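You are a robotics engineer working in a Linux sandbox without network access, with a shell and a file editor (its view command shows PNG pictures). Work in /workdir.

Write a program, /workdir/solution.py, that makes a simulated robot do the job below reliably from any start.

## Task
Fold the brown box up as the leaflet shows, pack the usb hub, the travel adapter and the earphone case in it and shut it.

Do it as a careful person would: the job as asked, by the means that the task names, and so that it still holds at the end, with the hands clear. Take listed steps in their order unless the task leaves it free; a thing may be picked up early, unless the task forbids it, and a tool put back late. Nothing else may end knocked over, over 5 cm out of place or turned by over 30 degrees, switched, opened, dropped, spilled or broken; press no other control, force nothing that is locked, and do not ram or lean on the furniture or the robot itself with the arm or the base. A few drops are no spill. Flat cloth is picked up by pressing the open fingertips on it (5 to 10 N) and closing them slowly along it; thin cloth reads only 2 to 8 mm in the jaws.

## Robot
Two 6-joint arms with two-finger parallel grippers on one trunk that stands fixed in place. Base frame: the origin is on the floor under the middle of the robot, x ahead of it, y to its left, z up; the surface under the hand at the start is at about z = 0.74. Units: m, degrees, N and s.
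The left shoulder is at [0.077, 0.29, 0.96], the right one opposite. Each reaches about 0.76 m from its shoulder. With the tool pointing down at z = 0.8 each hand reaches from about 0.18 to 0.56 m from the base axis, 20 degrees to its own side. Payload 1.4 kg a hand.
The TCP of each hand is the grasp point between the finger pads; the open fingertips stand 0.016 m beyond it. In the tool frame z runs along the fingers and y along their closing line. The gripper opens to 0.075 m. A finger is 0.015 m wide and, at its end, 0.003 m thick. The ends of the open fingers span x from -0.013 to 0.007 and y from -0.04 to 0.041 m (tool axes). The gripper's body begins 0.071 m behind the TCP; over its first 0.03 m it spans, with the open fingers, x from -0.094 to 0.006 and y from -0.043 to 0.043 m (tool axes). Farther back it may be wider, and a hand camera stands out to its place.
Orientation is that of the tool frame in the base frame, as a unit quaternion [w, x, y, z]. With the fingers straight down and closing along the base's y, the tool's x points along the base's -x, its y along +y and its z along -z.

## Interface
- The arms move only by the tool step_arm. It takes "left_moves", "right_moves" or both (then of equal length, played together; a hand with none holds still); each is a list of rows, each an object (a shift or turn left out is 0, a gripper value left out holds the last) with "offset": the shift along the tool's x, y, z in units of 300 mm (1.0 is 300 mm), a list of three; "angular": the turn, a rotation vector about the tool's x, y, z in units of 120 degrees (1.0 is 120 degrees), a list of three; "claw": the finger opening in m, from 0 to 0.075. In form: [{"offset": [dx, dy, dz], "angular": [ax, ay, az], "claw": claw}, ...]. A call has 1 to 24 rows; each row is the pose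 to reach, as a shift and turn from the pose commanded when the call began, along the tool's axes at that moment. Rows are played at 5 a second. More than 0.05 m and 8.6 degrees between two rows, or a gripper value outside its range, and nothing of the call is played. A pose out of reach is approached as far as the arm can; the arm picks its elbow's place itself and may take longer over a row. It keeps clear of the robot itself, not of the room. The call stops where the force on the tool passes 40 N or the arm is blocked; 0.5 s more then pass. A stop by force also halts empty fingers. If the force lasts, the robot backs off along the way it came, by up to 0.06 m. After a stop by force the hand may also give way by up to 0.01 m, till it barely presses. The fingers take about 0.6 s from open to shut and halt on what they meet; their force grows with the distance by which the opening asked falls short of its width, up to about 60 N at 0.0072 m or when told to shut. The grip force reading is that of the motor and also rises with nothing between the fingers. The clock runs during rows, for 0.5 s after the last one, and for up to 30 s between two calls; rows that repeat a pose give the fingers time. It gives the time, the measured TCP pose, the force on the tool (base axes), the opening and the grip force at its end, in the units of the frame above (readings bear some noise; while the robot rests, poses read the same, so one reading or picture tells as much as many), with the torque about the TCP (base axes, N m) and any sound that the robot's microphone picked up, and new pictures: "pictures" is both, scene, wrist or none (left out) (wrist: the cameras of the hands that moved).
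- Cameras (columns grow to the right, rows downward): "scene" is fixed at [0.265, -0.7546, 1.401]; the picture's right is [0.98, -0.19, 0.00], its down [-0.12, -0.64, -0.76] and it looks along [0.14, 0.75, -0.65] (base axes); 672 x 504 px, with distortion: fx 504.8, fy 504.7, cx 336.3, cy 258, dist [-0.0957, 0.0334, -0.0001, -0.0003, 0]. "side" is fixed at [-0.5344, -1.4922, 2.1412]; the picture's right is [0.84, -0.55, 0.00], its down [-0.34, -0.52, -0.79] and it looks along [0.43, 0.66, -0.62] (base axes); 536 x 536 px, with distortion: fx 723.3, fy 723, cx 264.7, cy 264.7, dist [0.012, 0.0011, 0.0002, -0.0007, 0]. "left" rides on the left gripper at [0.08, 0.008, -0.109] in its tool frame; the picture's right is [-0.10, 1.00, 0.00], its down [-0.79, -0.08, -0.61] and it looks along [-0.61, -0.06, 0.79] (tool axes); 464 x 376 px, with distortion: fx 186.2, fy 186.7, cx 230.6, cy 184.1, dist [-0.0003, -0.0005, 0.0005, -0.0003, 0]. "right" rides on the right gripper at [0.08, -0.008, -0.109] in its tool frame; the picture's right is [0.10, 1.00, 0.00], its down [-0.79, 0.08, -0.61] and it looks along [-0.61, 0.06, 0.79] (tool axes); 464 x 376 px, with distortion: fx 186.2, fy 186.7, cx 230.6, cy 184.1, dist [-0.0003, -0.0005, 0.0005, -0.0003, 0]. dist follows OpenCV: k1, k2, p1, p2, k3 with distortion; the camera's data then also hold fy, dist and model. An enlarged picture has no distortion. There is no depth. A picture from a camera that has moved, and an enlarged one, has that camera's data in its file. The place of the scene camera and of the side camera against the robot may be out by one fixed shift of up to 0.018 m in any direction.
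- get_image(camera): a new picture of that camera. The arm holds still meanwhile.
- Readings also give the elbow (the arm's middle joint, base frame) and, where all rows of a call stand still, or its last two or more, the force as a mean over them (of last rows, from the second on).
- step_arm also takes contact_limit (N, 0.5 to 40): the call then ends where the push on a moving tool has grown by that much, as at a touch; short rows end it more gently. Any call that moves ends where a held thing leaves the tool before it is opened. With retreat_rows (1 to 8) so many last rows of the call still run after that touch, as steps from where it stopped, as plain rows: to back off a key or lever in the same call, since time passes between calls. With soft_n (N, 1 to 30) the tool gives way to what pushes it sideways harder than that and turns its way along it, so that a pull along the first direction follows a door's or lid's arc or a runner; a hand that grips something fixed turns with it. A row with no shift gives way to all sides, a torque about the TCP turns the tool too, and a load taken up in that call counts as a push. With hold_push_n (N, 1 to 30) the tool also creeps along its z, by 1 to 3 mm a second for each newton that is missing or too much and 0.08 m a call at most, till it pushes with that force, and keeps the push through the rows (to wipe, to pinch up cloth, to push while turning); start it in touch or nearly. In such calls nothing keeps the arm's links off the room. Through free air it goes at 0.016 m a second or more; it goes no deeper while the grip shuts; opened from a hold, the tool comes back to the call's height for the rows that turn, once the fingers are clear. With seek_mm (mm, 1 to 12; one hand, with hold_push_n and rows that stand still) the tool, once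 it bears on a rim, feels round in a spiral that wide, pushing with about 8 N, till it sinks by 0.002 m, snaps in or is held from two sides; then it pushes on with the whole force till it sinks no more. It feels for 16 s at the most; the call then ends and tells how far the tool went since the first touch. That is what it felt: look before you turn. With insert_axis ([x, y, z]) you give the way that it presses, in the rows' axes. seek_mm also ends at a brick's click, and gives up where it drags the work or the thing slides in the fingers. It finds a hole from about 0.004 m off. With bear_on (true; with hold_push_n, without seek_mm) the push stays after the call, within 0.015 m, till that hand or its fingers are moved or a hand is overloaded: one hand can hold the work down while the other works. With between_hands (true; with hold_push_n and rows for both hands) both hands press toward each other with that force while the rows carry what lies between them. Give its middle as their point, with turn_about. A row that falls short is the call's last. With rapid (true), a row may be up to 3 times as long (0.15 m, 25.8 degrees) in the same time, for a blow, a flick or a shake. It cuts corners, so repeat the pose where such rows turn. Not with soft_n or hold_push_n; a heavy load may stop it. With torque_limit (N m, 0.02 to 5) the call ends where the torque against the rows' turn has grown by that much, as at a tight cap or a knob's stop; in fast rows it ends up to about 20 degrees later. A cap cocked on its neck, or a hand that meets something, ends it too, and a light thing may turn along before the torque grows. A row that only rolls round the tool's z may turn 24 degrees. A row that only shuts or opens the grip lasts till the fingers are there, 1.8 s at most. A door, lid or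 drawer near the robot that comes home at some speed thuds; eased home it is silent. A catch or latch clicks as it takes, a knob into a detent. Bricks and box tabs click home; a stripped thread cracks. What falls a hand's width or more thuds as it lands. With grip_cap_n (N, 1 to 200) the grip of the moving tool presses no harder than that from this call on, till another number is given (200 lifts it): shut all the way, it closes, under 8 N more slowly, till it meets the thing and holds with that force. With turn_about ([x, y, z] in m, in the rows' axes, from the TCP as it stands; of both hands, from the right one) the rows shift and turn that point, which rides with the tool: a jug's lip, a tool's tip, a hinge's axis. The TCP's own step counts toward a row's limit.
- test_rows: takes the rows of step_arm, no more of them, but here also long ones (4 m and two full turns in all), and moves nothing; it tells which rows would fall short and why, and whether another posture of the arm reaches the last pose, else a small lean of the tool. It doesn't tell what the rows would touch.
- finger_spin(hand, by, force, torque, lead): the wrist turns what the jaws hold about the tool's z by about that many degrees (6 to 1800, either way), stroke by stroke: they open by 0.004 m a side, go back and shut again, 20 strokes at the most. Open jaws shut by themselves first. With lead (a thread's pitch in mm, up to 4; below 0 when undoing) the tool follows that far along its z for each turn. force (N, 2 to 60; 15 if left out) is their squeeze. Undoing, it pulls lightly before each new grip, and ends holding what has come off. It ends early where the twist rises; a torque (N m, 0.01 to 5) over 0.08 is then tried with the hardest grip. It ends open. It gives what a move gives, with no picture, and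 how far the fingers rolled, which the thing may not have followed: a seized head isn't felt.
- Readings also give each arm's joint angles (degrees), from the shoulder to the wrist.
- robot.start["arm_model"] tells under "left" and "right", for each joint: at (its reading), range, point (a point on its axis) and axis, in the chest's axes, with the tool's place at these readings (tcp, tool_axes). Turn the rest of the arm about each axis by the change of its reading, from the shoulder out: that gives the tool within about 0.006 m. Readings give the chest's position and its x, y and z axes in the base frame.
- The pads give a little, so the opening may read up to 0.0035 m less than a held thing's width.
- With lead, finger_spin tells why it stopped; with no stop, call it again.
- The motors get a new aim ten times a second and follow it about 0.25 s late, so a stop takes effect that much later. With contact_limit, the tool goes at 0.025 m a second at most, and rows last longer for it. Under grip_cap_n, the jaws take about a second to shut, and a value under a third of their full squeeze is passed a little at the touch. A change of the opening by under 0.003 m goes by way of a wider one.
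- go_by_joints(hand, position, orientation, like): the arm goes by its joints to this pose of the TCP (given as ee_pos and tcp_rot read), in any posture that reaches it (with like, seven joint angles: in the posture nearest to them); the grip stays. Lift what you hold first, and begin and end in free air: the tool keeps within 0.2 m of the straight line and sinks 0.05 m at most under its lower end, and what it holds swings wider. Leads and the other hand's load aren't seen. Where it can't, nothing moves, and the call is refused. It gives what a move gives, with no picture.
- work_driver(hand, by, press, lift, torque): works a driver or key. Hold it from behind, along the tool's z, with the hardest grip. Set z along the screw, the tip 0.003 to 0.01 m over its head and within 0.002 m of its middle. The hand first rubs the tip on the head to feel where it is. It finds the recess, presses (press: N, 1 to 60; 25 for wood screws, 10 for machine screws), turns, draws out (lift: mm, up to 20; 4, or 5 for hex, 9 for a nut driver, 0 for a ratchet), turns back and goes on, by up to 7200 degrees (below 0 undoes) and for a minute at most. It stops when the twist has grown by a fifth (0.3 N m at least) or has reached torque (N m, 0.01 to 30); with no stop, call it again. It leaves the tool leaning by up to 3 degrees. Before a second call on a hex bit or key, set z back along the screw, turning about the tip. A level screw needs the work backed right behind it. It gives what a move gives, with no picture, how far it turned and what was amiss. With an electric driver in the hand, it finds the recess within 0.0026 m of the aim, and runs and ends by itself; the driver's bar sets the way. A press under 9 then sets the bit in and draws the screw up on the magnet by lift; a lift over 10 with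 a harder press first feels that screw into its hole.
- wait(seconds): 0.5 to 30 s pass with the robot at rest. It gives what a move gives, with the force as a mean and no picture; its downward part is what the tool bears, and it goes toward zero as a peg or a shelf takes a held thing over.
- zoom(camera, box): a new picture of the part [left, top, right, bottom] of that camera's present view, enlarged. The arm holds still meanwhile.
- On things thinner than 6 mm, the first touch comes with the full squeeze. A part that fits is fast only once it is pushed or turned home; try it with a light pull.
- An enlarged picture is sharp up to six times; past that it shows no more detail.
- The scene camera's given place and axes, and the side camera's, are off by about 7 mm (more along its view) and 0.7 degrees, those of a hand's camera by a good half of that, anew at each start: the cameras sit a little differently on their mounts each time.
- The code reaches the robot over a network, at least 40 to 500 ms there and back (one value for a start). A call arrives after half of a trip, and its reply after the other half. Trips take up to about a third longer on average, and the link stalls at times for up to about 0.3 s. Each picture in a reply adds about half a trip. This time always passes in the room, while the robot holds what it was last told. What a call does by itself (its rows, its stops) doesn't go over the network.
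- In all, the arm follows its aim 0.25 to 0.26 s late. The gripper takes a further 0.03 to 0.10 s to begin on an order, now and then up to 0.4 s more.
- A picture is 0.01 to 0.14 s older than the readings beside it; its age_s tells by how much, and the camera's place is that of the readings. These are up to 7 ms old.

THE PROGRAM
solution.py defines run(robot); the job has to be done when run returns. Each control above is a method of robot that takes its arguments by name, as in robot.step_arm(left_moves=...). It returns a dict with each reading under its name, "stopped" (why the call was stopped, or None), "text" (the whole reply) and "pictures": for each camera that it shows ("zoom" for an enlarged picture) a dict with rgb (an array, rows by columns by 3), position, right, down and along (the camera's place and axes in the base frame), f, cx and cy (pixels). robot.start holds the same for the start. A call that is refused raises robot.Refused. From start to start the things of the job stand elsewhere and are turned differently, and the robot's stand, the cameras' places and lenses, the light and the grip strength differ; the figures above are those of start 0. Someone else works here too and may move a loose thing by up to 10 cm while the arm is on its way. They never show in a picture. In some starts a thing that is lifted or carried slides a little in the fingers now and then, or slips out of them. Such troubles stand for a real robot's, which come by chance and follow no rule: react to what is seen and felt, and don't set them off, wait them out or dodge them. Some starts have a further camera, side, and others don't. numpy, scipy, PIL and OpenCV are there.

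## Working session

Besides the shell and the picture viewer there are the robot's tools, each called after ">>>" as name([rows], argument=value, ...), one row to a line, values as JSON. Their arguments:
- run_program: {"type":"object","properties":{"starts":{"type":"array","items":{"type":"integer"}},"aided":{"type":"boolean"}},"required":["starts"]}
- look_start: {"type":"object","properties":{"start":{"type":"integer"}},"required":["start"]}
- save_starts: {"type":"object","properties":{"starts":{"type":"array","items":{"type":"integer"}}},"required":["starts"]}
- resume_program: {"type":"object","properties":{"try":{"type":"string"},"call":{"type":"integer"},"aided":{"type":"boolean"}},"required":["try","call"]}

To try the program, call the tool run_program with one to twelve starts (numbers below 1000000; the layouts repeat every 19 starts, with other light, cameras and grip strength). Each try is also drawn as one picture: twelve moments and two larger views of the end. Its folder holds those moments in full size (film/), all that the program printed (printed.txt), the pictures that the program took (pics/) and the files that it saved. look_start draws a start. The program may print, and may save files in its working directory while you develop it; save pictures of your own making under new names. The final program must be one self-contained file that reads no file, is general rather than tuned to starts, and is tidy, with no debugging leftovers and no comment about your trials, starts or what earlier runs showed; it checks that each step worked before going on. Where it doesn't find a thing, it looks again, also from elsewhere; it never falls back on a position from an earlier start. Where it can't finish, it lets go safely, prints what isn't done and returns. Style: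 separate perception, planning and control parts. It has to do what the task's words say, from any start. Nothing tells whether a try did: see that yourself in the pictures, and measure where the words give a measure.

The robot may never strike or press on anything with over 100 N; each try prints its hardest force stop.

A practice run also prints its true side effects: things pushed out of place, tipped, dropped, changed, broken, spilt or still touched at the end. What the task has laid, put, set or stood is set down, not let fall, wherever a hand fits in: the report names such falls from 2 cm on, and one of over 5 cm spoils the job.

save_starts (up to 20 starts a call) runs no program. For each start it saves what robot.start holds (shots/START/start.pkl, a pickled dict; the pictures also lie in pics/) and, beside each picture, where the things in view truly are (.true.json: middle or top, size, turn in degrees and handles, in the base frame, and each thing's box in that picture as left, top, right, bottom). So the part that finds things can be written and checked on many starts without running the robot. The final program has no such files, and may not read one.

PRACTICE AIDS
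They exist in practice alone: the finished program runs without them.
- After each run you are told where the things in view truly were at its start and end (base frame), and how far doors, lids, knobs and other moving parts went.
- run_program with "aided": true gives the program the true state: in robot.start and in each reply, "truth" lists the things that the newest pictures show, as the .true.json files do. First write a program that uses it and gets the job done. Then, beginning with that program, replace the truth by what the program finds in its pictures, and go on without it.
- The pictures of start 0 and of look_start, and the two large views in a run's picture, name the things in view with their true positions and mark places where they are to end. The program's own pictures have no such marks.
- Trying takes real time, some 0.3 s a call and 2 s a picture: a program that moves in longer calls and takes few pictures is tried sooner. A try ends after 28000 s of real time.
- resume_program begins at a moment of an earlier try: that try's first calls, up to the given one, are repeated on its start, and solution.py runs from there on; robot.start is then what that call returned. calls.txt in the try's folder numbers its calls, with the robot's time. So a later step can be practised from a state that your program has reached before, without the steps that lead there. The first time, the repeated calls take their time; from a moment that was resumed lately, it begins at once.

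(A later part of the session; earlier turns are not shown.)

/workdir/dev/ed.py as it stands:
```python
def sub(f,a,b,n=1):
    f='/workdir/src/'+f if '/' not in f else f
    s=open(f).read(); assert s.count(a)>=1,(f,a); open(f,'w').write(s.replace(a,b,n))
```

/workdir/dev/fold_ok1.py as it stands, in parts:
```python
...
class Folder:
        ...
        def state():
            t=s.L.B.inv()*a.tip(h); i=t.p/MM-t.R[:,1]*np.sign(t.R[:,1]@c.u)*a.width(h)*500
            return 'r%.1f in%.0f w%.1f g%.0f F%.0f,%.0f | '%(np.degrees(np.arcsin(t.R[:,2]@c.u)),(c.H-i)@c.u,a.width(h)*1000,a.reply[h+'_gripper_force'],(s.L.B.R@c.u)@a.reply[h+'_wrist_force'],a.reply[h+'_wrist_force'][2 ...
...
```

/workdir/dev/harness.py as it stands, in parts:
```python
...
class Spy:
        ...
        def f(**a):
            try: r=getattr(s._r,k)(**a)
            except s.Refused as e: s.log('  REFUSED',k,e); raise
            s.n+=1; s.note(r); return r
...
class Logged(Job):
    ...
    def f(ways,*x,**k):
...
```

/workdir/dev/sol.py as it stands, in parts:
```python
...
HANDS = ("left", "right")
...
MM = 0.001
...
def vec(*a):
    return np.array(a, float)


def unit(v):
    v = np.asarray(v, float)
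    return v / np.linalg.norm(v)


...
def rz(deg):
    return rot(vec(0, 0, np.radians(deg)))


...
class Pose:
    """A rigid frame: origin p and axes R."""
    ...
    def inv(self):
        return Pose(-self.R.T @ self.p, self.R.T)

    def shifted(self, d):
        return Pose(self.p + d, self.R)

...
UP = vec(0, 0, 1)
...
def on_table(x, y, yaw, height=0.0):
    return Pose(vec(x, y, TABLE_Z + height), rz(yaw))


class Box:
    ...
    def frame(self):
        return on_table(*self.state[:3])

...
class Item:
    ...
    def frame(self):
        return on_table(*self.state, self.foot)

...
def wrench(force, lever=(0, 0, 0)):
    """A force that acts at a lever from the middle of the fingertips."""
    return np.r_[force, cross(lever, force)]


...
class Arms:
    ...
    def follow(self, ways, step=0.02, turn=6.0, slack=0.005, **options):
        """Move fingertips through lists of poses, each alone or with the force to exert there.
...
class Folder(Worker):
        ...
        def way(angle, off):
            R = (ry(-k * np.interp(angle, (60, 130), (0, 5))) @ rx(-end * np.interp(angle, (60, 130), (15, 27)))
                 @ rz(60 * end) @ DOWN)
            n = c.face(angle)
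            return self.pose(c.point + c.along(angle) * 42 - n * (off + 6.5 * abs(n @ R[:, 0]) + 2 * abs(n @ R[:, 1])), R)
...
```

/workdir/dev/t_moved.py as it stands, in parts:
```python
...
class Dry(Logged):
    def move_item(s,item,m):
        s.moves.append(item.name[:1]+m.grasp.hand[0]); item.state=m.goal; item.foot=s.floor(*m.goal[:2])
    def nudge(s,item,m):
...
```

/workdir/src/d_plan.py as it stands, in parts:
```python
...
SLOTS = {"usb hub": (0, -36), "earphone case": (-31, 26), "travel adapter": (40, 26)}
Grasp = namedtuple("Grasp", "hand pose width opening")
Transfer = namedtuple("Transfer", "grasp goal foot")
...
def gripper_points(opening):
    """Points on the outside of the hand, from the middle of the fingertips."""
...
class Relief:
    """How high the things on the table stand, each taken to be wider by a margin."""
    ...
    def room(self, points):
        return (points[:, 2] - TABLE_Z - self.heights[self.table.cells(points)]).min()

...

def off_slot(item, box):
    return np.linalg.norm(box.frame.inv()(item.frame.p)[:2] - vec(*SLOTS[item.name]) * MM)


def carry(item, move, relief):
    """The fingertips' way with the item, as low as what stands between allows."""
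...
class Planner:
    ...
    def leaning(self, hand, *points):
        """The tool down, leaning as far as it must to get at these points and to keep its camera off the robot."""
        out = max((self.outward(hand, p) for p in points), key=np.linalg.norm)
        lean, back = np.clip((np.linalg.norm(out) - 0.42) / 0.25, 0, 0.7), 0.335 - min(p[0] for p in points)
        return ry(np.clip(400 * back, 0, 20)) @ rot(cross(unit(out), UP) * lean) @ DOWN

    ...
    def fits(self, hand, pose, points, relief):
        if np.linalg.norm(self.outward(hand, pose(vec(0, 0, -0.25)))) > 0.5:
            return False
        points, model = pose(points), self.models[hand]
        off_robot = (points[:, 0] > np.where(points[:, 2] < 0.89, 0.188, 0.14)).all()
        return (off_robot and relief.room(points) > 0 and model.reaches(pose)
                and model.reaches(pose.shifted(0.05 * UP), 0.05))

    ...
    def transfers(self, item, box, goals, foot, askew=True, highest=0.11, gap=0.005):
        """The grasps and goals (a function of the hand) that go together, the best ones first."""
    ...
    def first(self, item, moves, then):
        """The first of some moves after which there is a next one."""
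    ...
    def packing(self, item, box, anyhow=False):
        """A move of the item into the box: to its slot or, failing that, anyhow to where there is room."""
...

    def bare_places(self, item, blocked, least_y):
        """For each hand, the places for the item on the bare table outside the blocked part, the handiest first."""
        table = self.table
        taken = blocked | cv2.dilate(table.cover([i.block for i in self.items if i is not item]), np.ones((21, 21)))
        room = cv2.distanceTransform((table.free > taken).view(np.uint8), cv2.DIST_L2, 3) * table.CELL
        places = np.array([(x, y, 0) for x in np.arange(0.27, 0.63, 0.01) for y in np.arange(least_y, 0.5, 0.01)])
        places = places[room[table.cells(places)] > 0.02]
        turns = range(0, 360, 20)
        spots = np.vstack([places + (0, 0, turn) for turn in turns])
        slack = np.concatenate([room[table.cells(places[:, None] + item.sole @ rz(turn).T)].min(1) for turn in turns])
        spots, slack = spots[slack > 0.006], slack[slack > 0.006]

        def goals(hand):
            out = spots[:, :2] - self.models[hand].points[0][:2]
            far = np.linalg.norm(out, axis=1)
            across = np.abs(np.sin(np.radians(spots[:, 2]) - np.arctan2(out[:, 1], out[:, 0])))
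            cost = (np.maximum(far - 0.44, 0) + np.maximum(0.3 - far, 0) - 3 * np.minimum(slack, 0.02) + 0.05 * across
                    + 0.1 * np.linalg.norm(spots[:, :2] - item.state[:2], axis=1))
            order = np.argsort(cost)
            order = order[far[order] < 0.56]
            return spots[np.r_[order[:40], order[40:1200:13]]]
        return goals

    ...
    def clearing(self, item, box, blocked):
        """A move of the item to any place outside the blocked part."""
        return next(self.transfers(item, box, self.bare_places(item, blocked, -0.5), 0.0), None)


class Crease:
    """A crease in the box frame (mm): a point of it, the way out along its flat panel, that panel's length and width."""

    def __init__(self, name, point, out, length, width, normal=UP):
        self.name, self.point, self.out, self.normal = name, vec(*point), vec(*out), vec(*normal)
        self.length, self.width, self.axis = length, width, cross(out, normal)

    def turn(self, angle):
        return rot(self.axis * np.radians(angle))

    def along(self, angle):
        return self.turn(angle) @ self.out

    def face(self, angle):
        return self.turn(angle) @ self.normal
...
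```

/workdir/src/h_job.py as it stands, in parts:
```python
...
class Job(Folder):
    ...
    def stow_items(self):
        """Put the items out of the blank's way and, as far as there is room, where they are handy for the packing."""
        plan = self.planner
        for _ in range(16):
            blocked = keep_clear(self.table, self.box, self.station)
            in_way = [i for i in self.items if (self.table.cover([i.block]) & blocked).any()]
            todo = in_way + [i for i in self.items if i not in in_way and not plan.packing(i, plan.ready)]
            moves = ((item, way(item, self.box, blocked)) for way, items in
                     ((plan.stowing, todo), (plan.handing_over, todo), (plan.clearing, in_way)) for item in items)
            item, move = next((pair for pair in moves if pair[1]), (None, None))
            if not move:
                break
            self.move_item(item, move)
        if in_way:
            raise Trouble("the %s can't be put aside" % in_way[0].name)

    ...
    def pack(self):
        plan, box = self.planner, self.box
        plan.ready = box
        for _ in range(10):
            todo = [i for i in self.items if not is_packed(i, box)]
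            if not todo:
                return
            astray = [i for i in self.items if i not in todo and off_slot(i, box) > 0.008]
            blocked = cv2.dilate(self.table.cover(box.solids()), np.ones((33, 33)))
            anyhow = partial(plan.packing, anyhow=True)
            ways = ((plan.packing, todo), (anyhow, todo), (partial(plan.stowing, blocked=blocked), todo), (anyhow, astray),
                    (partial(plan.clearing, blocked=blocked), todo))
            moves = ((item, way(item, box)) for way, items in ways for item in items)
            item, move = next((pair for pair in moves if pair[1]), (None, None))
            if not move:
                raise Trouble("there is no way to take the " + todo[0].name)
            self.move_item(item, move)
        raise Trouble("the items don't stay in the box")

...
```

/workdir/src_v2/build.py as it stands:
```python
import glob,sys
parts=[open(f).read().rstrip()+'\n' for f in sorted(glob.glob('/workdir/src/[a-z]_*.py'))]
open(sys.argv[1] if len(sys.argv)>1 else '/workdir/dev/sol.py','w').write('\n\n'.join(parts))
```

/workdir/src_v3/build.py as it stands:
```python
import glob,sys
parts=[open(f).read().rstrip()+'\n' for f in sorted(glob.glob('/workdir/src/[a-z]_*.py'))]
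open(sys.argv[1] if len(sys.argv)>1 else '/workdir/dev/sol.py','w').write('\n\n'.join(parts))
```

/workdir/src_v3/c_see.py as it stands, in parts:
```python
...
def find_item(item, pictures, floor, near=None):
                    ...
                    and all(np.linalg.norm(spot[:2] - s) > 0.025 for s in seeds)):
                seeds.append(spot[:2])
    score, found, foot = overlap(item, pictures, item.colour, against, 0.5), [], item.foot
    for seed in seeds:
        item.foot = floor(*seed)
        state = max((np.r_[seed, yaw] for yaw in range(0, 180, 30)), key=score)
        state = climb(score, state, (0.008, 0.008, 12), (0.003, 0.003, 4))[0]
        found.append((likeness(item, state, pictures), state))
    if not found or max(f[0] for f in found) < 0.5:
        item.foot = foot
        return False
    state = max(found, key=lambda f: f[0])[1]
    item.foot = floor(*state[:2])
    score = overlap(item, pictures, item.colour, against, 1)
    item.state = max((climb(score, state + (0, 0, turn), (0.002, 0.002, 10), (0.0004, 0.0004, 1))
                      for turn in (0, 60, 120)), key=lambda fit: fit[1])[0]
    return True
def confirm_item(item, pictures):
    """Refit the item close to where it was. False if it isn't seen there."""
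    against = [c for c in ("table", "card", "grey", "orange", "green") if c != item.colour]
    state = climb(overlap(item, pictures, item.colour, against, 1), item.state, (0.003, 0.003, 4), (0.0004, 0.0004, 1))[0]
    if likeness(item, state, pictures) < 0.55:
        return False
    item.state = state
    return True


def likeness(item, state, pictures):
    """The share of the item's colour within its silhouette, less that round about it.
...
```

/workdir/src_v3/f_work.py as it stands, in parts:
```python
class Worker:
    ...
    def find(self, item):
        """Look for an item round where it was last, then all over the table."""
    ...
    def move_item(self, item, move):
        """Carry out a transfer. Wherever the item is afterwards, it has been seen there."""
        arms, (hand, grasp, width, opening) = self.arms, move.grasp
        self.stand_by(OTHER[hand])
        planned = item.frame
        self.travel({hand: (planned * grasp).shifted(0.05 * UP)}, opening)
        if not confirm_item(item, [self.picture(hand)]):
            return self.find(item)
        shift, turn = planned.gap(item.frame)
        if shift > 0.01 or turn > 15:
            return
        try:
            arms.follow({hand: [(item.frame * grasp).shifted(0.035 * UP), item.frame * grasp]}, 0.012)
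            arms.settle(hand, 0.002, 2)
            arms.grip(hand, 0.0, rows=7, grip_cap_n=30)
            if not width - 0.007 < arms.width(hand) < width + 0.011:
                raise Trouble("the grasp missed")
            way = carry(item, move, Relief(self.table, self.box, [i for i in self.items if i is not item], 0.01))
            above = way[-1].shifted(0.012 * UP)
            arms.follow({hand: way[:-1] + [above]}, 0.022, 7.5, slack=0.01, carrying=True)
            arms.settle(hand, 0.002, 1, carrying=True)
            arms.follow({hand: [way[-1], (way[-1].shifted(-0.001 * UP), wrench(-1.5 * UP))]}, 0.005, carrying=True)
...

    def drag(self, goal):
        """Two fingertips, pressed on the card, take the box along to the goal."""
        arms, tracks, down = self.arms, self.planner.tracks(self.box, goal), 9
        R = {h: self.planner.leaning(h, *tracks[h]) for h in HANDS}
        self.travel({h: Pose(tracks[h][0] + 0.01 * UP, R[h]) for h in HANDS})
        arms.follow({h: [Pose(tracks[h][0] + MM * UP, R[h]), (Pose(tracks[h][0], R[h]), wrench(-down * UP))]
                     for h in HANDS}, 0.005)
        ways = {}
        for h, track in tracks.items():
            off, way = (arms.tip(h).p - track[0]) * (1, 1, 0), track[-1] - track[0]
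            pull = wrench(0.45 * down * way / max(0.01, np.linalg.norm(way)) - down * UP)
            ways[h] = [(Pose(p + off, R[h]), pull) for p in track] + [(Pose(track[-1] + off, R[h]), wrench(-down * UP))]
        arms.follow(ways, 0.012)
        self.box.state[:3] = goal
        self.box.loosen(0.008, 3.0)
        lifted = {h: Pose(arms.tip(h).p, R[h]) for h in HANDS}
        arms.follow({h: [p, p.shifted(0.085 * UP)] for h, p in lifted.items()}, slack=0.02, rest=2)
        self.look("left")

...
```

```bash
cd /workdir; python - <<'E'
import sys; sys.path.insert(0,'dev')
from ed import sub
sub('d_plan.py','np.where(points[:, 2] < 0.89, 0.188, 0.14)','np.where(points[:, 2] < 0.872, 0.188, 0.14)')
sub('d_plan.py','''def off_slot(item, box):
    return np.linalg.norm(box.frame.inv()(item.frame.p)[:2] - vec(*SLOTS[item.name]) * MM)


''','')
sub('d_plan.py','''    def bare_places(self''','''    def tidying(self, item, box):
        """A move of a packed item that lies astray, to its slot or near it."""
        move = self.packing(item, box, anyhow=True)
        if move and (np.linalg.norm(move.goal[:2] - item.state[:2]) > 0.008
                     or abs((move.goal[2] - item.state[2] + 90) % 180 - 90) > 20):
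            return move
        return None

    def bare_places(self''')
sub('d_plan.py','''        return next(self.transfers(item, box, self.bare_places(item, blocked, -0.5), 0.0), None)
''','''        return next(self.transfers(item, box, self.bare_places(item, blocked, -0.5), 0.0), None)

    def drawing(self, item, box, blocked):
        """A way to draw an item that can't be grasped, by the shut fingers on its top, to where it can be."""
        relief = Relief(self.table, box, [i for i in self.items if i is not item], 0.0025)
        goals = [item.state + rz(turn) @ vec(length, 0, 0) for length in (0.04, 0.07) for turn in range(0, 360, 30)]
        goals.sort(key=lambda g: np.linalg.norm(g[:2] - (0.42, np.clip(item.state[1], -0.27, 0.27))))

        def moves():
            for goal, hand in product(goals, HANDS):
                tip = Pose(item.frame(item.size[2] * MM * UP), self.leaning(hand, item.state, goal))
                shifts = [(goal - item.state) * t for t in (0, 0.5, 1)]
                if (all(relief.room(item.frame(item.sole) + s + 0.005 * UP) > 0 for s in shifts[1:])
                        and all(self.fits(hand, tip.shifted(s), gripper_points(0.0), relief) for s in shifts)):
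                    yield Transfer(Grasp(hand, item.frame.inv() * tip, 0.0, 0.0), goal, item.foot)
        return self.first(item, moves(), lambda: self.clearing(item, box, blocked))
''')
sub('f_work.py','''        if shift > 0.01 or turn > 15:
            return
''','''        if shift > 0.01 or turn > 15:
            return
        if not opening:
            return self.draw_item(item, move)
''')
sub('f_work.py','''    def drag(self, goal):''','''    def draw_item(self, item, move):
        """The shut fingers, pressed on the item, take it along the table."""
        hand, start, end = move.grasp.hand, item.frame * move.grasp.pose, on_table(*move.goal, move.foot) * move.grasp.pose
        down, pull = wrench(-7 * UP), wrench(3 * unit(end.p - start.p) - 7 * UP)
        self.arms.follow({hand: [start.shifted(0.01 * UP), start, (start, down), (start, pull), (end, pull), (end, down)]},
                         0.008)
        self.arms.follow({hand: [end, end.shifted(0.05 * UP)]}, slack=0.02)
        item.state = move.goal
        self.find(item)

    def drag(self, goal):''')
sub('h_job.py','''            moves = ((item, way(item, self.box, blocked)) for way, items in
                     ((plan.stowing, todo), (plan.handing_over, todo), (plan.clearing, in_way)) for item in items)''','''            ways = (plan.stowing, todo), (plan.handing_over, todo), (plan.clearing, in_way), (plan.drawing, in_way)
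            moves = ((item, way(item, self.box, blocked)) for way, items in ways for item in items)''')
sub('h_job.py','''            astray = [i for i in self.items if i not in todo and off_slot(i, box) > 0.008]
''','')
sub('h_job.py','''            anyhow = partial(plan.packing, anyhow=True)
            ways = ((plan.packing, todo), (anyhow, todo), (partial(plan.stowing, blocked=blocked), todo), (anyhow, astray),
                    (partial(plan.clearing, blocked=blocked), todo))
''','''            stowing, clearing, drawing = (partial(way, blocked=blocked) for way in (plan.stowing, plan.clearing, plan.drawing))
            ways = ((plan.packing, todo), (partial(plan.packing, anyhow=True), todo), (stowing, todo),
                    (plan.tidying, [i for i in self.items if i not in todo]), (clearing, todo), (drawing, todo))
''')
sub('c_see.py','if not found or max(f[0] for f in found) < 0.5:','if not found or max(f[0] for f in found) < 0.45:')
sub('c_see.py','if likeness(item, state, pictures) < 0.55:','if likeness(item, state, pictures) < 0.5:')
sub('/workdir/dev/t_moved.py',"s.moves.append(item.name[:1]+m.grasp.hand[0])","s.moves.append(item.name[:1]+m.grasp.hand[0]+('' if m.grasp.opening else 'N'))")
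E
python src/build.py; export OMP_NUM_THREADS=1; timeout -s INT 280 python -u dev/t_moved.py pack 9 2;  timeout -s INT 280 python -u dev/t_moved.py room 6 2
```

```text
101_start19 pack 6 usb [447.3 349.7 180. ] ok tl el ulN ul  1s
101_start20 pack 905 ear [322.5 342.8  -2. ] ok ul tl elN el  1s
101_start26 pack 2708 ear [689.8 371.4 179. ] ok ul tl elN el  1s
101_start35 pack 6305 ear [220.8 290.4  80. ] ok ul tl elN el  1s
90 0
101_start21 room 1202 ear [ 640.9 -213.6  120. ] ok ul tl erN er el  2s
70 0
```

```bash
cd /workdir; python - <<'E'
f='src/a_geo.py'; s=open(f).read()
s='''"""Folds a flat mailer blank into a box, packs three items in it and shuts it.

Parts, in this order:
  geometry, arm model, models of the things
  perception  the hand cameras find the blank, each crease's angle, the items and the bare table; the flat blank also
              serves as a target to learn where the fingertips truly are
  planning    where to fold, grasps, places for the items and ways over what stands on the table
  control     moves of the soft arms with a wanted force, looking, carrying, and the single folds
  the job     the leaflet's steps, each checked and tried again where it has not worked
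"""
'''+s
open(f,'w').write(s)
E
python src/build.py; python src/build.py /workdir/solution.py; python -m pyflakes solution.py 2>&1 | head; python - <<'E'
import ast,re,collections
s=open('/workdir/solution.py').read(); t=ast.parse(s)
names=[n.name for n in ast.walk(t) if isinstance(n,(ast.FunctionDef,ast.ClassDef))]+[x.id for n in t.body if isinstance(n,ast.Assign) for tt in n.targets for x in ast.walk(tt) if isinstance(x,ast.Name)]+[a.asname or a.name for n in t.body if isinstance(n,(ast.Import,ast.ImportFrom)) for a in n.names]
print([n for n in set(names) if len(re.findall(r'\b'+n+r'\b',s))<2])
print(max(map(len,s.split('\n'))),len(s.split('\n')))
E
cat dev/dry.py | head -50; OMP_NUM_THREADS=1 timeout -s INT 200 python -u dev/dry.py 0.05 | tail -30
```

```text
python3.13: No module named pyflakes
['__call__', '__mul__']
129 2006
import sys,glob
from harness import *
import geo
class DryArms(Arms):
    def links(s,h): return s.goal[h]
    def width(s,h): return s.w[h]
    def settle(s,*a,**k): pass
    def wait(s,t): s.t+=t
    def anchor(s): pass
    def claws(s,claw,cap):
        for h,w in (claw or {}).items(): s.w[h]=max(w,s.held) if cap and (cap<100 or s.held==.008) else w
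    def grip(s,h,w,rows=4,**o): s.claws({h:w},o.get('grip_cap_n')); s.t+=rows/5+.8; s.calls+=1
    def play(s,paths,forces,rest=1,touching=(),claw=None,**o):
        s.claws(claw,o.get('grip_cap_n')); n=max(map(len,paths.values())); s.t+=(n+1+rest)/5+.8; s.calls+=1; s.clicks+=('left' in forces and forces['left'][-1][2]<-25)*2
        fr=[f for f in traceback.extract_stack() if 'sol.py' in f.filename and f.name not in('follow','attempt')]; where='/'.join(f.name for f in fr[-3:])+':%d'%fr[-1].lineno
        for i in range(n):
            q={h:paths[h][min(i,len(paths[h])-1)] if h in paths else s.goal[h] for h in HANDS}
            c=geo.clearance(s.model,q,s.w); old=s.worst.get(where,np.full(4,999.)); s.worst[where]=np.minimum(old,c)
        for h in paths:
            j=np.degrees(np.abs(np.diff([s.goal[h]]+paths[h],axis=0)).max())
            if j>24: print('   JUMP',where,h,round(j))
            s.goal[h],s.force[h]=paths[h][-1],forces[h][-1]
class Dry(Job):
    def look(s,h):
        s.arms.t+=.5; s.npics+=1
        if s.box.cases: s.box.either(s.box.cases[-1 if s.box.cases[0] in (LID_SPRUNG,FRONT_SPRUNG) else 0])
        s.box.cov=np.diag(np.minimum(np.diag(s.box.cov),4))
    def lock_front(s): s.arms.held=.008; Job.lock_front(s); s.arms.held=.003
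    def picture(s,h): s.npics+=1
    def bite(s,h,c,*a): s.arms.held=(c.length+9)*MM; r=Job.bite(s,h,c,*a); s.arms.held=.003; return r
    def sweep(s,h,c,R,top,a): return Job.sweep(s,h,c,R,top,a)+4
    def move_item(s,item,m):
        g=m.grasp; R=(item.frame*g.pose).R; way=carry(item,m,Relief(s.table,s.box,[i for i in s.items if i is not item],.01)); loc=np.degrees(np.arcsin(g.pose.R[2,1]))
        s.moves.append('%s:%s h%.0f l%.0f t%.0f r%.0f->%s z%.0f'%(item.name[0],g.hand[0],heading(R),np.degrees(np.arccos(-R[2,2])),(heading(g.pose.R)+45)%90-45,loc,'box' if m.foot else '%.2f,%.2f'%tuple(m.goal[:2]),max(p.p[2] for p in way)*1000-740))
        s.arms.held=g.width; Job.move_item(s,item,m); s.arms.held=.003
    def find(s,item): pass
    def attempt(s,a): a()
    def let_go(s): raise
sol.confirm_item=lambda *a:True
class Cal:
    def learn(s,*a): return None
def dry(job,steps=None,y=None,limit=(22,18,12,12)):
    job.__class__=Dry; a=job.arms; a.__class__=DryArms; a.w={h:0. for h in HANDS}; a.held=.003; a.t=0; a.calls=0; a.worst={}; job.npics=0; job.moves=[]; job.calibration=Cal()
    a.reply={**a.reply,'left_gripper_force':9,'right_gripper_force':9}
    if y is not None: job.station[:2]=STATION_X,y; job.planner=Planner(a.model,job.table,job.items,job.station)
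    S=job.steps(); t0=time.time()
    for i in steps or range(1,len(S)):
        if i=='ready': job.box=copy.deepcopy(job.planner.ready); continue
        try: S[i][1]()
        except Trouble as e: print('  TROUBLE',S[i][0],e,[f'{f.name}:{f.lineno}' for f in traceback.extract_tb(e.__traceback__)][-5:])
  TROUBLE start the inner wall the inner wall doesn't come off the table ['dry:49', 'start_inner_wall:1876', 'prise:1599']
 y 0.050 t 1327 calls 465 pics 83 cpu 10 u:l h-33 l25 t0 r0->0.49,0.33 z20 | t:l h-82 l39 t0 r0->0.36,0.33 z25 | e:r h85 l10 t0 r0->box z22 | e:l h0 l18 t0 r0->0.59,0.24 z23 | u:l h-0 l0 t0 r0->box z73 | e:l h0 l18 t0 r0->box z75 | t:l h-90 l0 t0 r0->box z73
```

>>> run_program(starts=[38,39,40,41,42,43,44,46,47,48,50,51], aided=false)

```text
start 38: the program ran to its end; ended at 1431 s after 682 calls; force stops 0; side effects: none; picture: runs/102_start38/film.png
truly, at the start (base frame, m): brown box middle [0.357, -0.037, 0.741], turned 174.0 degrees; usb hub middle [0.577, 0.141, 0.749], turned -31.0 degrees; brown box inside top [0.357, -0.039, 0.743], turned 174.0 degrees; travel adapter middle [0.551, -0.027, 0.754], turned 99.0 degrees; earphone case middle [0.551, -0.166, 0.752], turned 84.0 degrees; brown box back wall middle [0.346, -0.149, 0.741], turned to -0.0 degrees (shut 90.0, open 0.0); brown box front wall middle [0.368, 0.074, 0.741], turned to -0.0 degrees (shut 90.0, open 0.0); brown box wall top middle [0.371, 0.103, 0.741], turned to -0.0 degrees (shut 90.0, open 0.0); brown box right front ear middle [0.262, 0.085, 0.741], turned to -0.0 degrees (shut 90.0, open 0.0); brown box inner wall middle [0.374, 0.131, 0.741], turned to -0.0 degrees (shut 90.0, open 0.0); brown box left back ear middle [0.452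, -0.159, 0.741], turned to 0.0 degrees (shut 90.0, open 0.0); brown box lid middle [0.335, -0.256, 0.741], turned to 0.0 degrees (shut 90.0, open 0.0); brown box right back ear middle [0.239, -0.138, 0.741], turned to 0.0 degrees (shut 90.0, open 0.0); brown box left lid wing middle [0.431, -0.269, 0.741], turned to 0.0 degrees (shut 90.0, open 0.0); brown box right side middle [0.25, -0.027, 0.741], turned to -0.0 degrees (shut 90.0, open 0.0); brown box right lid wing middle [0.238, -0.249, 0.741], turned to 0.0 degrees (shut 90.0, open 0.0)
truly, at the end (base frame, m): brown box middle [0.404, 0.021, 0.741], turned -180.0 degrees; usb hub middle [0.4, -0.016, 0.752], turned 0.0 degrees; brown box inside top [0.404, 0.019, 0.743], turned -180.0 degrees; travel adapter middle [0.435, 0.046, 0.757], turned 90.0 degrees; earphone case middle [0.37, 0.044, 0.755], turned -3.0 degrees; brown box wall top middle [0.404, 0.104, 0.793], turned to 80.5 degrees (shut 90.0, open 0.0); brown box right front ear middle [0.351, 0.104, 0.767], turned to 89.6 degrees (shut 90.0, open 0.0); brown box front wall middle [0.404, 0.108, 0.767], turned to 89.5 degrees (shut 90.0, open 0.0); brown box inner wall middle [0.404, 0.101, 0.768], turned to 98.7 degrees (shut 90.0, open 0.0); brown box lid flap middle [0.404, 0.096, 0.765], turned to 85.1 degrees (shut 90.0, open 0.0); brown box right back ear middle [0.351, -0.063, 0.767], turned to 89.7 degrees (shut 90.0, open 0.0); brown box left front ear middle [0.456, 0.104, 0.767], turned to 89.6 degrees (shut 90.0, open 0.0); door lever middle [0.089, 0.514, 1.021], turned to -0.0 degrees (shut 0.0, open 40.0); brown box back wall middle [0.404, -0.067, 0.767], turned to 87.7 degrees (shut 90.0, open 0.0); lattice grid middle [0.412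, -0.545, 0.749], turned 0.0 degrees; brown box right side middle [0.322, 0.021, 0.767], turned to 89.7 degrees (shut 90.0, open 0.0)
truly, parts that move: brown box back wall turns from 90 (shut) to 0 (open) degrees: -0 at the start, -0.2 to 90.5 on the way, 87.7 at the end; brown box front wall turns from 90 (shut) to 0 (open) degrees: -0 at the start, -0.3 to 90.6 on the way, 89.5 at the end; brown box wall top turns from 90 (shut) to 0 (open) degrees: -0 at the start, -0 to 83.1 on the way, 80.5 at the end; brown box right front ear turns from 90 (shut) to 0 (open) degrees: -0 at the start, -23.8 to 149.4 on the way, 89.6 at the end; brown box inner wall turns from 90 (shut) to 0 (open) degrees: -0 at the start, -0 to 138.6 on the way, 98.7 at the end; brown box left back ear turns from 90 (shut) to 0 (open) degrees: 0 at the start, -21.8 to 156.4 on the way, 89.6 at the end; brown box lid turns from 90 (shut) to 0 (open) degrees: 0 at the start, -1.2 to 94.6 on the way, 94.6 at the end; brown box right back ear turns from 90 (shut) to 0 (open) degrees: 0 at the start, -23.8 to 156.2 on the way, 89.7 at the end
The box is folded, packed and shut.

start 39: the program ran to its end; ended at 1624 s after 705 calls; force stops 1, the hardest at 40 N; side effects: none; picture: runs/102_start39/film.png
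truly, at the start (base frame, m): brown box middle [0.357, -0.096, 0.741], turned -175.0 degrees; usb hub middle [0.551, 0.055, 0.749], turned 100.0 degrees; brown box inside top [0.357, -0.098, 0.743], turned -175.0 degrees; travel adapter middle [0.583, 0.181, 0.754], turned -69.0 degrees; earphone case middle [0.557, -0.272, 0.752], turned 179.0 degrees; brown box back wall middle [0.366, -0.208, 0.741], turned to -0.0 degrees (shut 90.0, open 0.0); brown box right back ear middle [0.259, -0.216, 0.741], turned to 0.0 degrees (shut 90.0, open 0.0); brown box lid middle [0.375, -0.314, 0.741], turned to 0.0 degrees (shut 90.0, open 0.0); door lever middle [0.089, 0.514, 1.021], turned to -0.0 degrees (shut 0.0, open 40.0); brown box right lid wing middle [0.278, -0.326, 0.741], turned to 0.0 degrees (shut 90.0, open 0.0); brown box right side middle [0.25, -0.105, 0.741], turned to -0.0 degrees (shut 90.0, open 0.0); brown box left back ear middle [0.473, -0.199, 0.741], turned to 0.0 degrees (shut 90.0, open 0.0); brown box left lid wing middle [0.471, -0.31, 0.741], turned to 0.0 degrees (shut 90.0, open 0.0); brown box left side middle [0.464, -0.087, 0.741], turned to -0.0 degrees (shut 90.0, open 0.0); brown box lid flap middle [0.383, -0.417, 0.741], turned to 0.0 degrees (shut 90.0, open 0.0); brown box front wall middle [0.348, 0.016, 0.741], turned to -0.0 degrees (shut 90.0, open 0.0)
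truly, at the end (base frame, m): brown box middle [0.389, 0.027, 0.741], turned 176.0 degrees; brown box inside top [0.389, 0.026, 0.743], turned 176.0 degrees; earphone case middle [0.36, 0.055, 0.755], turned 176.0 degrees; brown box wall top middle [0.395, 0.111, 0.793], turned to 78.8 degrees (shut 90.0, open 0.0); brown box right front ear middle [0.343, 0.114, 0.767], turned to 89.6 degrees (shut 90.0, open 0.0); brown box front wall middle [0.395, 0.114, 0.767], turned to 89.6 degrees (shut 90.0, open 0.0); brown box inner wall middle [0.395, 0.107, 0.769], turned to 100.2 degrees (shut 90.0, open 0.0); brown box lid flap middle [0.394, 0.102, 0.765], turned to 85.1 degrees (shut 90.0, open 0.0); brown box left front ear middle [0.447, 0.107, 0.767], turned to 89.6 degrees (shut 90.0, open 0.0); door lever middle [0.089, 0.514, 1.021], turned to -0.0 degrees (shut 0.0, open 40.0); brown box right back ear middle [0.331, -0.052, 0.767], turned to 89.5 degrees (shut 90.0, open 0.0); brown box back wall middle [0.384, -0.06, 0.767], turned to 87.7 degrees (shut 90.0, open 0.0); brown box right side middle [0.308, 0.033, 0.767], turned to 89.7 degrees (shut 90.0, open 0.0); brown box right lid wing middle [0.312, 0.028, 0.769], turned to 89.0 degrees (shut 90.0, open 0.0); brown box lid middle [0.389, 0.02, 0.789], turned to 94.6 degrees (shut 90.0, open 0.0); lattice grid middle [0.412, -0.545, 0.749], turned 0.0 degrees
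truly, parts that move: brown box back wall turns from 90 (shut) to 0 (open) degrees: -0 at the start, -0.3 to 90.5 on the way, 87.7 at the end; brown box right back ear turns from 90 (shut) to 0 (open) degrees: 0 at the start, -23.3 to 156.9 on the way, 89.5 at the end; brown box lid turns from 90 (shut) to 0 (open) degrees: 0 at the start, -0.7 to 94.6 on the way, 94.6 at the end; door lever turns from 0 (shut) to 40 (open) degrees: -0 at the start, -0 to -0 on the way, -0 at the end; brown box right lid wing turns from 90 (shut) to 0 (open) degrees: 0 at the start, 0 to 153 on the way, 89 at the end; brown box right side turns from 90 (shut) to 0 (open) degrees: -0 at the start, -0 to 144.7 on the way, 89.7 at the end; brown box left back ear turns from 90 (shut) to 0 (open) degrees: 0 at the start, -18.4 to 156.1 on the way, 89.6 at the end; brown box left lid wing turns from 90 (shut) to 0 (open) degrees: 0 at the start, 0 to 150.7 on the way, 88.3 at the end
The box is folded, packed and shut.

start 40: the program ran to its end; ended at 1571 s after 726 calls; force stops 0; side effects: none; picture: runs/102_start40/film.png
truly, at the start (base frame, m): brown box middle [0.395, -0.042, 0.741], turned -153.0 degrees; usb hub middle [0.587, 0.229, 0.749], turned 70.0 degrees; brown box inside top [0.396, -0.044, 0.743], turned -153.0 degrees; travel adapter middle [0.602, 0.04, 0.754], turned -133.0 degrees; earphone case middle [0.603, -0.16, 0.754], turned 119.0 degrees; brown box right side middle [0.299, -0.09, 0.741], turned to 0.0 degrees (shut 90.0, open 0.0); brown box right back ear middle [0.349, -0.19, 0.741], turned to 0.0 degrees (shut 90.0, open 0.0); brown box back wall middle [0.445, -0.143, 0.741], turned to -0.0 degrees (shut 90.0, open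 0.0); brown box right front ear middle [0.249, 0.01, 0.741], turned to 0.0 degrees (shut 90.0, open 0.0); brown box inner wall middle [0.319, 0.109, 0.741], turned to 0.0 degrees (shut 90.0, open 0.0); brown box wall top middle [0.332, 0.084, 0.741], turned to 0.0 degrees (shut 90.0, open 0.0); brown box right lid wing middle [0.408, -0.285, 0.742], turned to -0.0 degrees (shut 90.0, open 0.0); brown box front wall middle [0.345, 0.058, 0.741], turned to 0.0 degrees (shut 90.0, open 0.0); brown box left front ear middle [0.441, 0.106, 0.742], turned to -0.0 degrees (shut 90.0, open 0.0); brown box lid middle [0.493, -0.239, 0.742], turned to 0.0 degrees (shut 90.0, open 0.0); brown box left side middle [0.491, 0.005, 0.742], turned to -0.0 degrees (shut 90.0, open 0.0)
truly, at the end (base frame, m): brown box middle [0.397, 0.02, 0.741], turned -178.0 degrees; usb hub middle [0.393, -0.018, 0.752], turned 1.0 degrees; brown box inside top [0.397, 0.019, 0.743], turned -178.0 degrees; travel adapter middle [0.423, 0.053, 0.757], turned 92.0 degrees; earphone case middle [0.361, 0.042, 0.755], turned 1.0 degrees; brown box wall top middle [0.394, 0.104, 0.793], turned to 77.9 degrees (shut 90.0, open 0.0); brown box right front ear middle [0.342, 0.102, 0.767], turned to 89.6 degrees (shut 90.0, open 0.0); brown box front wall middle [0.394, 0.107, 0.767], turned to 89.6 degrees (shut 90.0, open 0.0); brown box inner wall middle [0.394, 0.1, 0.769], turned to 101.1 degrees (shut 90.0, open 0.0); brown box lid flap middle [0.394, 0.096, 0.765], turned to 86.2 degrees (shut 90.0, open 0.0); brown box right back ear middle [0.347, -0.065, 0.767], turned to 89.5 degrees (shut 90.0, open 0.0); brown box left front ear middle [0.446, 0.106, 0.767], turned to 89.6 degrees (shut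 90.0, open 0.0); door lever middle [0.089, 0.514, 1.021], turned to -0.0 degrees (shut 0.0, open 40.0); brown box back wall middle [0.401, -0.067, 0.767], turned to 88.6 degrees (shut 90.0, open 0.0); lattice grid middle [0.412, -0.545, 0.749], turned 0.0 degrees; brown box left back ear middle [0.453, -0.061, 0.767], turned to 90.0 degrees (shut 90.0, open 0.0)
truly, parts that move: brown box right side turns from 90 (shut) to 0 (open) degrees: 0 at the start, 0 to 144.6 on the way, 89.6 at the end; brown box right back ear turns from 90 (shut) to 0 (open) degrees: 0 at the start, -23.1 to 156.2 on the way, 89.5 at the end; brown box back wall turns from 90 (shut) to 0 (open) degrees: -0 at the start, -0.1 to 90.5 on the way, 88.6 at the end; brown box right front ear turns from 90 (shut) to 0 (open) degrees: 0 at the start, -23.1 to 153 on the way, 89.6 at the end; brown box inner wall turns from 90 (shut) to 0 (open) degrees: 0 at the start, 0 to 136.9 on the way, 101.1 at the end; brown box wall top turns from 90 (shut) to 0 (open) degrees: 0 at the start, 0 to 80.4 on the way, 77.9 at the end; brown box right lid wing turns from 90 (shut) to 0 (open) degrees: -0 at the start, -0 to 152.4 on the way, 88.6 at the end; brown box front wall turns from 90 (shut) to 0 (open) degrees: 0 at the start, -0.2 to 90.6 on the way, 89.6 at the end
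The box is folded, packed and shut.

start 41: the program ran to its end; ended at 1692 s after 753 calls; force stops 0; side effects: none; picture: runs/102_start41/film.png
truly, at the start (base frame, m): brown box middle [0.379, 0.28, 0.742], turned -178.0 degrees; usb hub middle [0.511, 0.24, 0.752], turned -107.0 degrees; brown box inside top [0.379, 0.279, 0.743], turned -178.0 degrees; travel adapter middle [0.526, 0.134, 0.756], turned -147.0 degrees; earphone case middle [0.533, 0.007, 0.752], turned -94.0 degrees; brown box right lid wing middle [0.292, 0.054, 0.741], turned to 0.0 degrees (shut 90.0, open 0.0); brown box lid middle [0.388, 0.061, 0.742], turned to -0.0 degrees (shut 90.0, open 0.0); brown box lid flap middle [0.392, -0.041, 0.742], turned to -0.0 degrees (shut 90.0, open 0.0); brown box right back ear middle [0.277, 0.164, 0.741], turned to 0.0 degrees (shut 90.0, open 0.0); brown box right side middle [0.272, 0.276, 0.742], turned to 0.0 degrees (shut 90.0, open 0.0); brown box back wall middle [0.384, 0.168, 0.742], turned to 0.0 degrees (shut 90.0, open 0.0); brown box right front ear middle [0.268, 0.388, 0.742], turned to -0.0 degrees (shut 90.0, open 0.0); brown box front wall middle [0.375, 0.392, 0.742], turned to -0.0 degrees (shut 90.0, open 0.0); brown box left lid wing middle [0.485, 0.062, 0.742], turned to 0.0 degrees (shut 90.0, open 0.0); brown box wall top middle [0.374, 0.421, 0.742], turned to -0.0 degrees (shut 90.0, open 0.0); brown box inner wall middle [0.373, 0.45, 0.742], turned to -0.0 degrees (shut 90.0, open 0.0)
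truly, at the end (base frame, m): brown box middle [0.397, 0.066, 0.741], turned -178.0 degrees; brown box inside top [0.397, 0.065, 0.743], turned -178.0 degrees; travel adapter middle [0.432, 0.092, 0.757], turned -179.0 degrees; earphone case middle [0.367, 0.086, 0.755], turned -178.0 degrees; lattice grid middle [0.362, -0.395, 0.749], turned 0.0 degrees; brown box wall top middle [0.395, 0.15, 0.793], turned to 79.5 degrees (shut 90.0, open 0.0); brown box right front ear middle [0.342, 0.148, 0.767], turned to 89.6 degrees (shut 90.0, open 0.0); brown box front wall middle [0.395, 0.153, 0.767], turned to 89.5 degrees (shut 90.0, open 0.0); brown box inner wall middle [0.395, 0.146, 0.769], turned to 99.6 degrees (shut 90.0, open 0.0); brown box lid flap middle [0.395, 0.141, 0.765], turned to 85.1 degrees (shut 90.0, open 0.0); brown box left front ear middle [0.447, 0.151, 0.767], turned to 89.6 degrees (shut 90.0, open 0.0); brown box right side middle [0.316, 0.064, 0.767], turned to 89.8 degrees (shut 90.0, open 0.0); brown box right lid wing middle [0.32, 0.06, 0.769], turned to 88.9 degrees (shut 90.0, open 0.0); brown box lid middle [0.397, 0.059, 0.789], turned to 94.6 degrees (shut 90.0, open 0.0); brown box left side middle [0.479, 0.069, 0.767], turned to 89.7 degrees (shut 90.0, open 0.0); brown box left lid wing middle [0.475, 0.064, 0.769], turned to 88.0 degrees (shut 90.0, open 0.0)
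truly, parts that move: brown box right lid wing turns from 90 (shut) to 0 (open) degrees: 0 at the start, 0 to 154.2 on the way, 88.9 at the end; brown box lid turns from 90 (shut) to 0 (open) degrees: -0 at the start, -0.7 to 94.6 on the way, 94.6 at the end; brown box lid flap turns from 90 (shut) to 0 (open) degrees: -0 at the start, -0 to 102.2 on the way, 85.1 at the end; brown box right back ear turns from 90 (shut) to 0 (open) degrees: 0 at the start, -57.5 to 159.9 on the way, 89.5 at the end; brown box right side turns from 90 (shut) to 0 (open) degrees: 0 at the start, 0 to 154.5 on the way, 89.8 at the end; brown box back wall turns from 90 (shut) to 0 (open) degrees: 0 at the start, -0.4 to 90.5 on the way, 87.7 at the end; brown box right front ear turns from 90 (shut) to 0 (open) degrees: -0 at the start, -57.5 to 146.8 on the way, 89.6 at the end; brown box front wall turns from 90 (shut) to 0 (open) degrees: -0 at the start, -0.5 to 90.6 on the way, 89.5 at the end
The box is folded, packed and shut.

start 42: the program ran to its end; ended at 1596 s after 771 calls; force stops 0; side effects: none; picture: runs/102_start42/film.png
truly, at the start (base frame, m): brown box middle [0.392, 0.022, 0.741], turned -174.0 degrees; usb hub middle [0.598, 0.122, 0.749], turned 83.0 degrees; brown box inside top [0.392, 0.02, 0.743], turned -174.0 degrees; travel adapter middle [0.613, -0.211, 0.754], turned 64.0 degrees; earphone case middle [0.594, -0.066, 0.752], turned -91.0 degrees; brown box right front ear middle [0.273, 0.122, 0.741], turned to -0.0 degrees (shut 90.0, open 0.0); brown box front wall middle [0.38, 0.133, 0.741], turned to -0.0 degrees (shut 90.0, open 0.0); brown box wall top middle [0.377, 0.162, 0.741], turned to -0.0 degrees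 (shut 90.0, open 0.0); brown box right side middle [0.286, 0.01, 0.741], turned to -0.0 degrees (shut 90.0, open 0.0); brown box inner wall middle [0.373, 0.19, 0.741], turned to -0.0 degrees (shut 90.0, open 0.0); brown box left front ear middle [0.486, 0.145, 0.741], turned to -0.0 degrees (shut 90.0, open 0.0); brown box left side middle [0.499, 0.034, 0.741], turned to -0.0 degrees (shut 90.0, open 0.0); brown box right back ear middle [0.298, -0.101, 0.741], turned to 0.0 degrees (shut 90.0, open 0.0); brown box right lid wing middle [0.32, -0.21, 0.741], turned to 0.0 degrees (shut 90.0, open 0.0); brown box back wall middle [0.405, -0.09, 0.741], turned to -0.0 degrees (shut 90.0, open 0.0); brown box lid middle [0.416, -0.196, 0.741], turned to 0.0 degrees (shut 90.0, open 0.0)
truly, at the end (base frame, m): brown box middle [0.399, 0.047, 0.741], turned 178.0 degrees; usb hub middle [0.394, 0.013, 0.752], turned 177.0 degrees; brown box inside top [0.399, 0.045, 0.743], turned 178.0 degrees; travel adapter middle [0.43, 0.08, 0.757], turned -90.0 degrees; earphone case middle [0.371, 0.073, 0.755], turned -3.0 degrees; brown box wall top middle [0.401, 0.13, 0.793], turned to 80.0 degrees (shut 90.0, open 0.0); brown box right front ear middle [0.349, 0.132, 0.767], turned to 89.6 degrees (shut 90.0, open 0.0); brown box front wall middle [0.401, 0.134, 0.767], turned to 89.5 degrees (shut 90.0, open 0.0); brown box inner wall middle [0.401, 0.126, 0.769], turned to 99.1 degrees (shut 90.0, open 0.0); brown box lid flap middle [0.401, 0.123, 0.765], turned to 87.9 degrees (shut 90.0, open 0.0); lattice grid middle [0.412, -0.445, 0.749], turned 0.0 degrees; brown box left front ear middle [0.454, 0.129, 0.767], turned to 89.6 degrees (shut 90.0, open 0.0);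 brown box right side middle [0.317, 0.049, 0.767], turned to 89.5 degrees (shut 90.0, open 0.0); brown box right lid wing middle [0.322, 0.046, 0.769], turned to 89.7 degrees (shut 90.0, open 0.0); brown box lid middle [0.399, 0.042, 0.789], turned to 92.3 degrees (shut 90.0, open 0.0); brown box right back ear middle [0.343, -0.035, 0.767], turned to 89.6 degrees (shut 90.0, open 0.0)
truly, parts that move: brown box right front ear turns from 90 (shut) to 0 (open) degrees: -0 at the start, -43.5 to 151.5 on the way, 89.6 at the end; brown box front wall turns from 90 (shut) to 0 (open) degrees: -0 at the start, -0.3 to 90.6 on the way, 89.5 at the end; brown box wall top turns from 90 (shut) to 0 (open) degrees: -0 at the start, -0 to 81.7 on the way, 80 at the end; brown box right side turns from 90 (shut) to 0 (open) degrees: -0 at the start, -0 to 150.6 on the way, 89.5 at the end; brown box inner wall turns from 90 (shut) to 0 (open) degrees: -0 at the start, -0 to 127.8 on the way, 99.1 at the end; brown box left front ear turns from 90 (shut) to 0 (open) degrees: -0 at the start, -17.4 to 144.5 on the way, 89.6 at the end; brown box left side turns from 90 (shut) to 0 (open) degrees: -0 at the start, -0 to 142.5 on the way, 89.5 at the end; brown box right back ear turns from 90 (shut) to 0 (open) degrees: 0 at the start, -43.4 to 155.9 on the way, 89.6 at the end
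The box is folded, packed and shut.

start 43: the program ran to its end; ended at 1609 s after 676 calls; force stops 0; side effects: none; picture: runs/102_start43/film.png
truly, at the start (base frame, m): brown box middle [0.342, -0.063, 0.741], turned -152.0 degrees; usb hub middle [0.523, 0.181, 0.749], turned -92.0 degrees; brown box inside top [0.342, -0.064, 0.743], turned -152.0 degrees; travel adapter middle [0.542, 0.03, 0.754], turned -122.0 degrees; earphone case middle [0.532, -0.227, 0.755], turned -67.0 degrees; brown box right side middle [0.247, -0.113, 0.742], turned to -0.0 degrees (shut 90.0, open 0.0); brown box right back ear middle [0.299, -0.211, 0.742], turned to 0.0 degrees (shut 90.0, open 0.0); brown box back wall middle [0.394, -0.162, 0.741], turned to -0.0 degrees (shut 90.0, open 0.0); brown box right front ear middle [0.194, -0.013, 0.742], turned to -0.0 degrees (shut 90.0, open 0.0); brown box right lid wing middle [0.361, -0.304, 0.741], turned to 0.0 degrees (shut 90.0, open 0.0); brown box front wall middle [0.289, 0.037, 0.741], turned to -0.0 degrees (shut 90.0, open 0.0); brown box lid middle [0.444, -0.256, 0.741], turned to 0.0 degrees (shut 90.0, open 0.0); brown box left side middle [0.436, -0.012, 0.741], turned to 0.0 degrees (shut 90.0, open 0.0); brown box left back ear middle [0.488, -0.111, 0.741], turned to 0.0 degrees (shut 90.0, open 0.0); brown box wall top middle [0.275, 0.062, 0.741], turned to -0.0 degrees (shut 90.0, open 0.0); brown box inner wall middle [0.262, 0.087, 0.741], turned to 0.0 degrees (shut 90.0, open 0.0)
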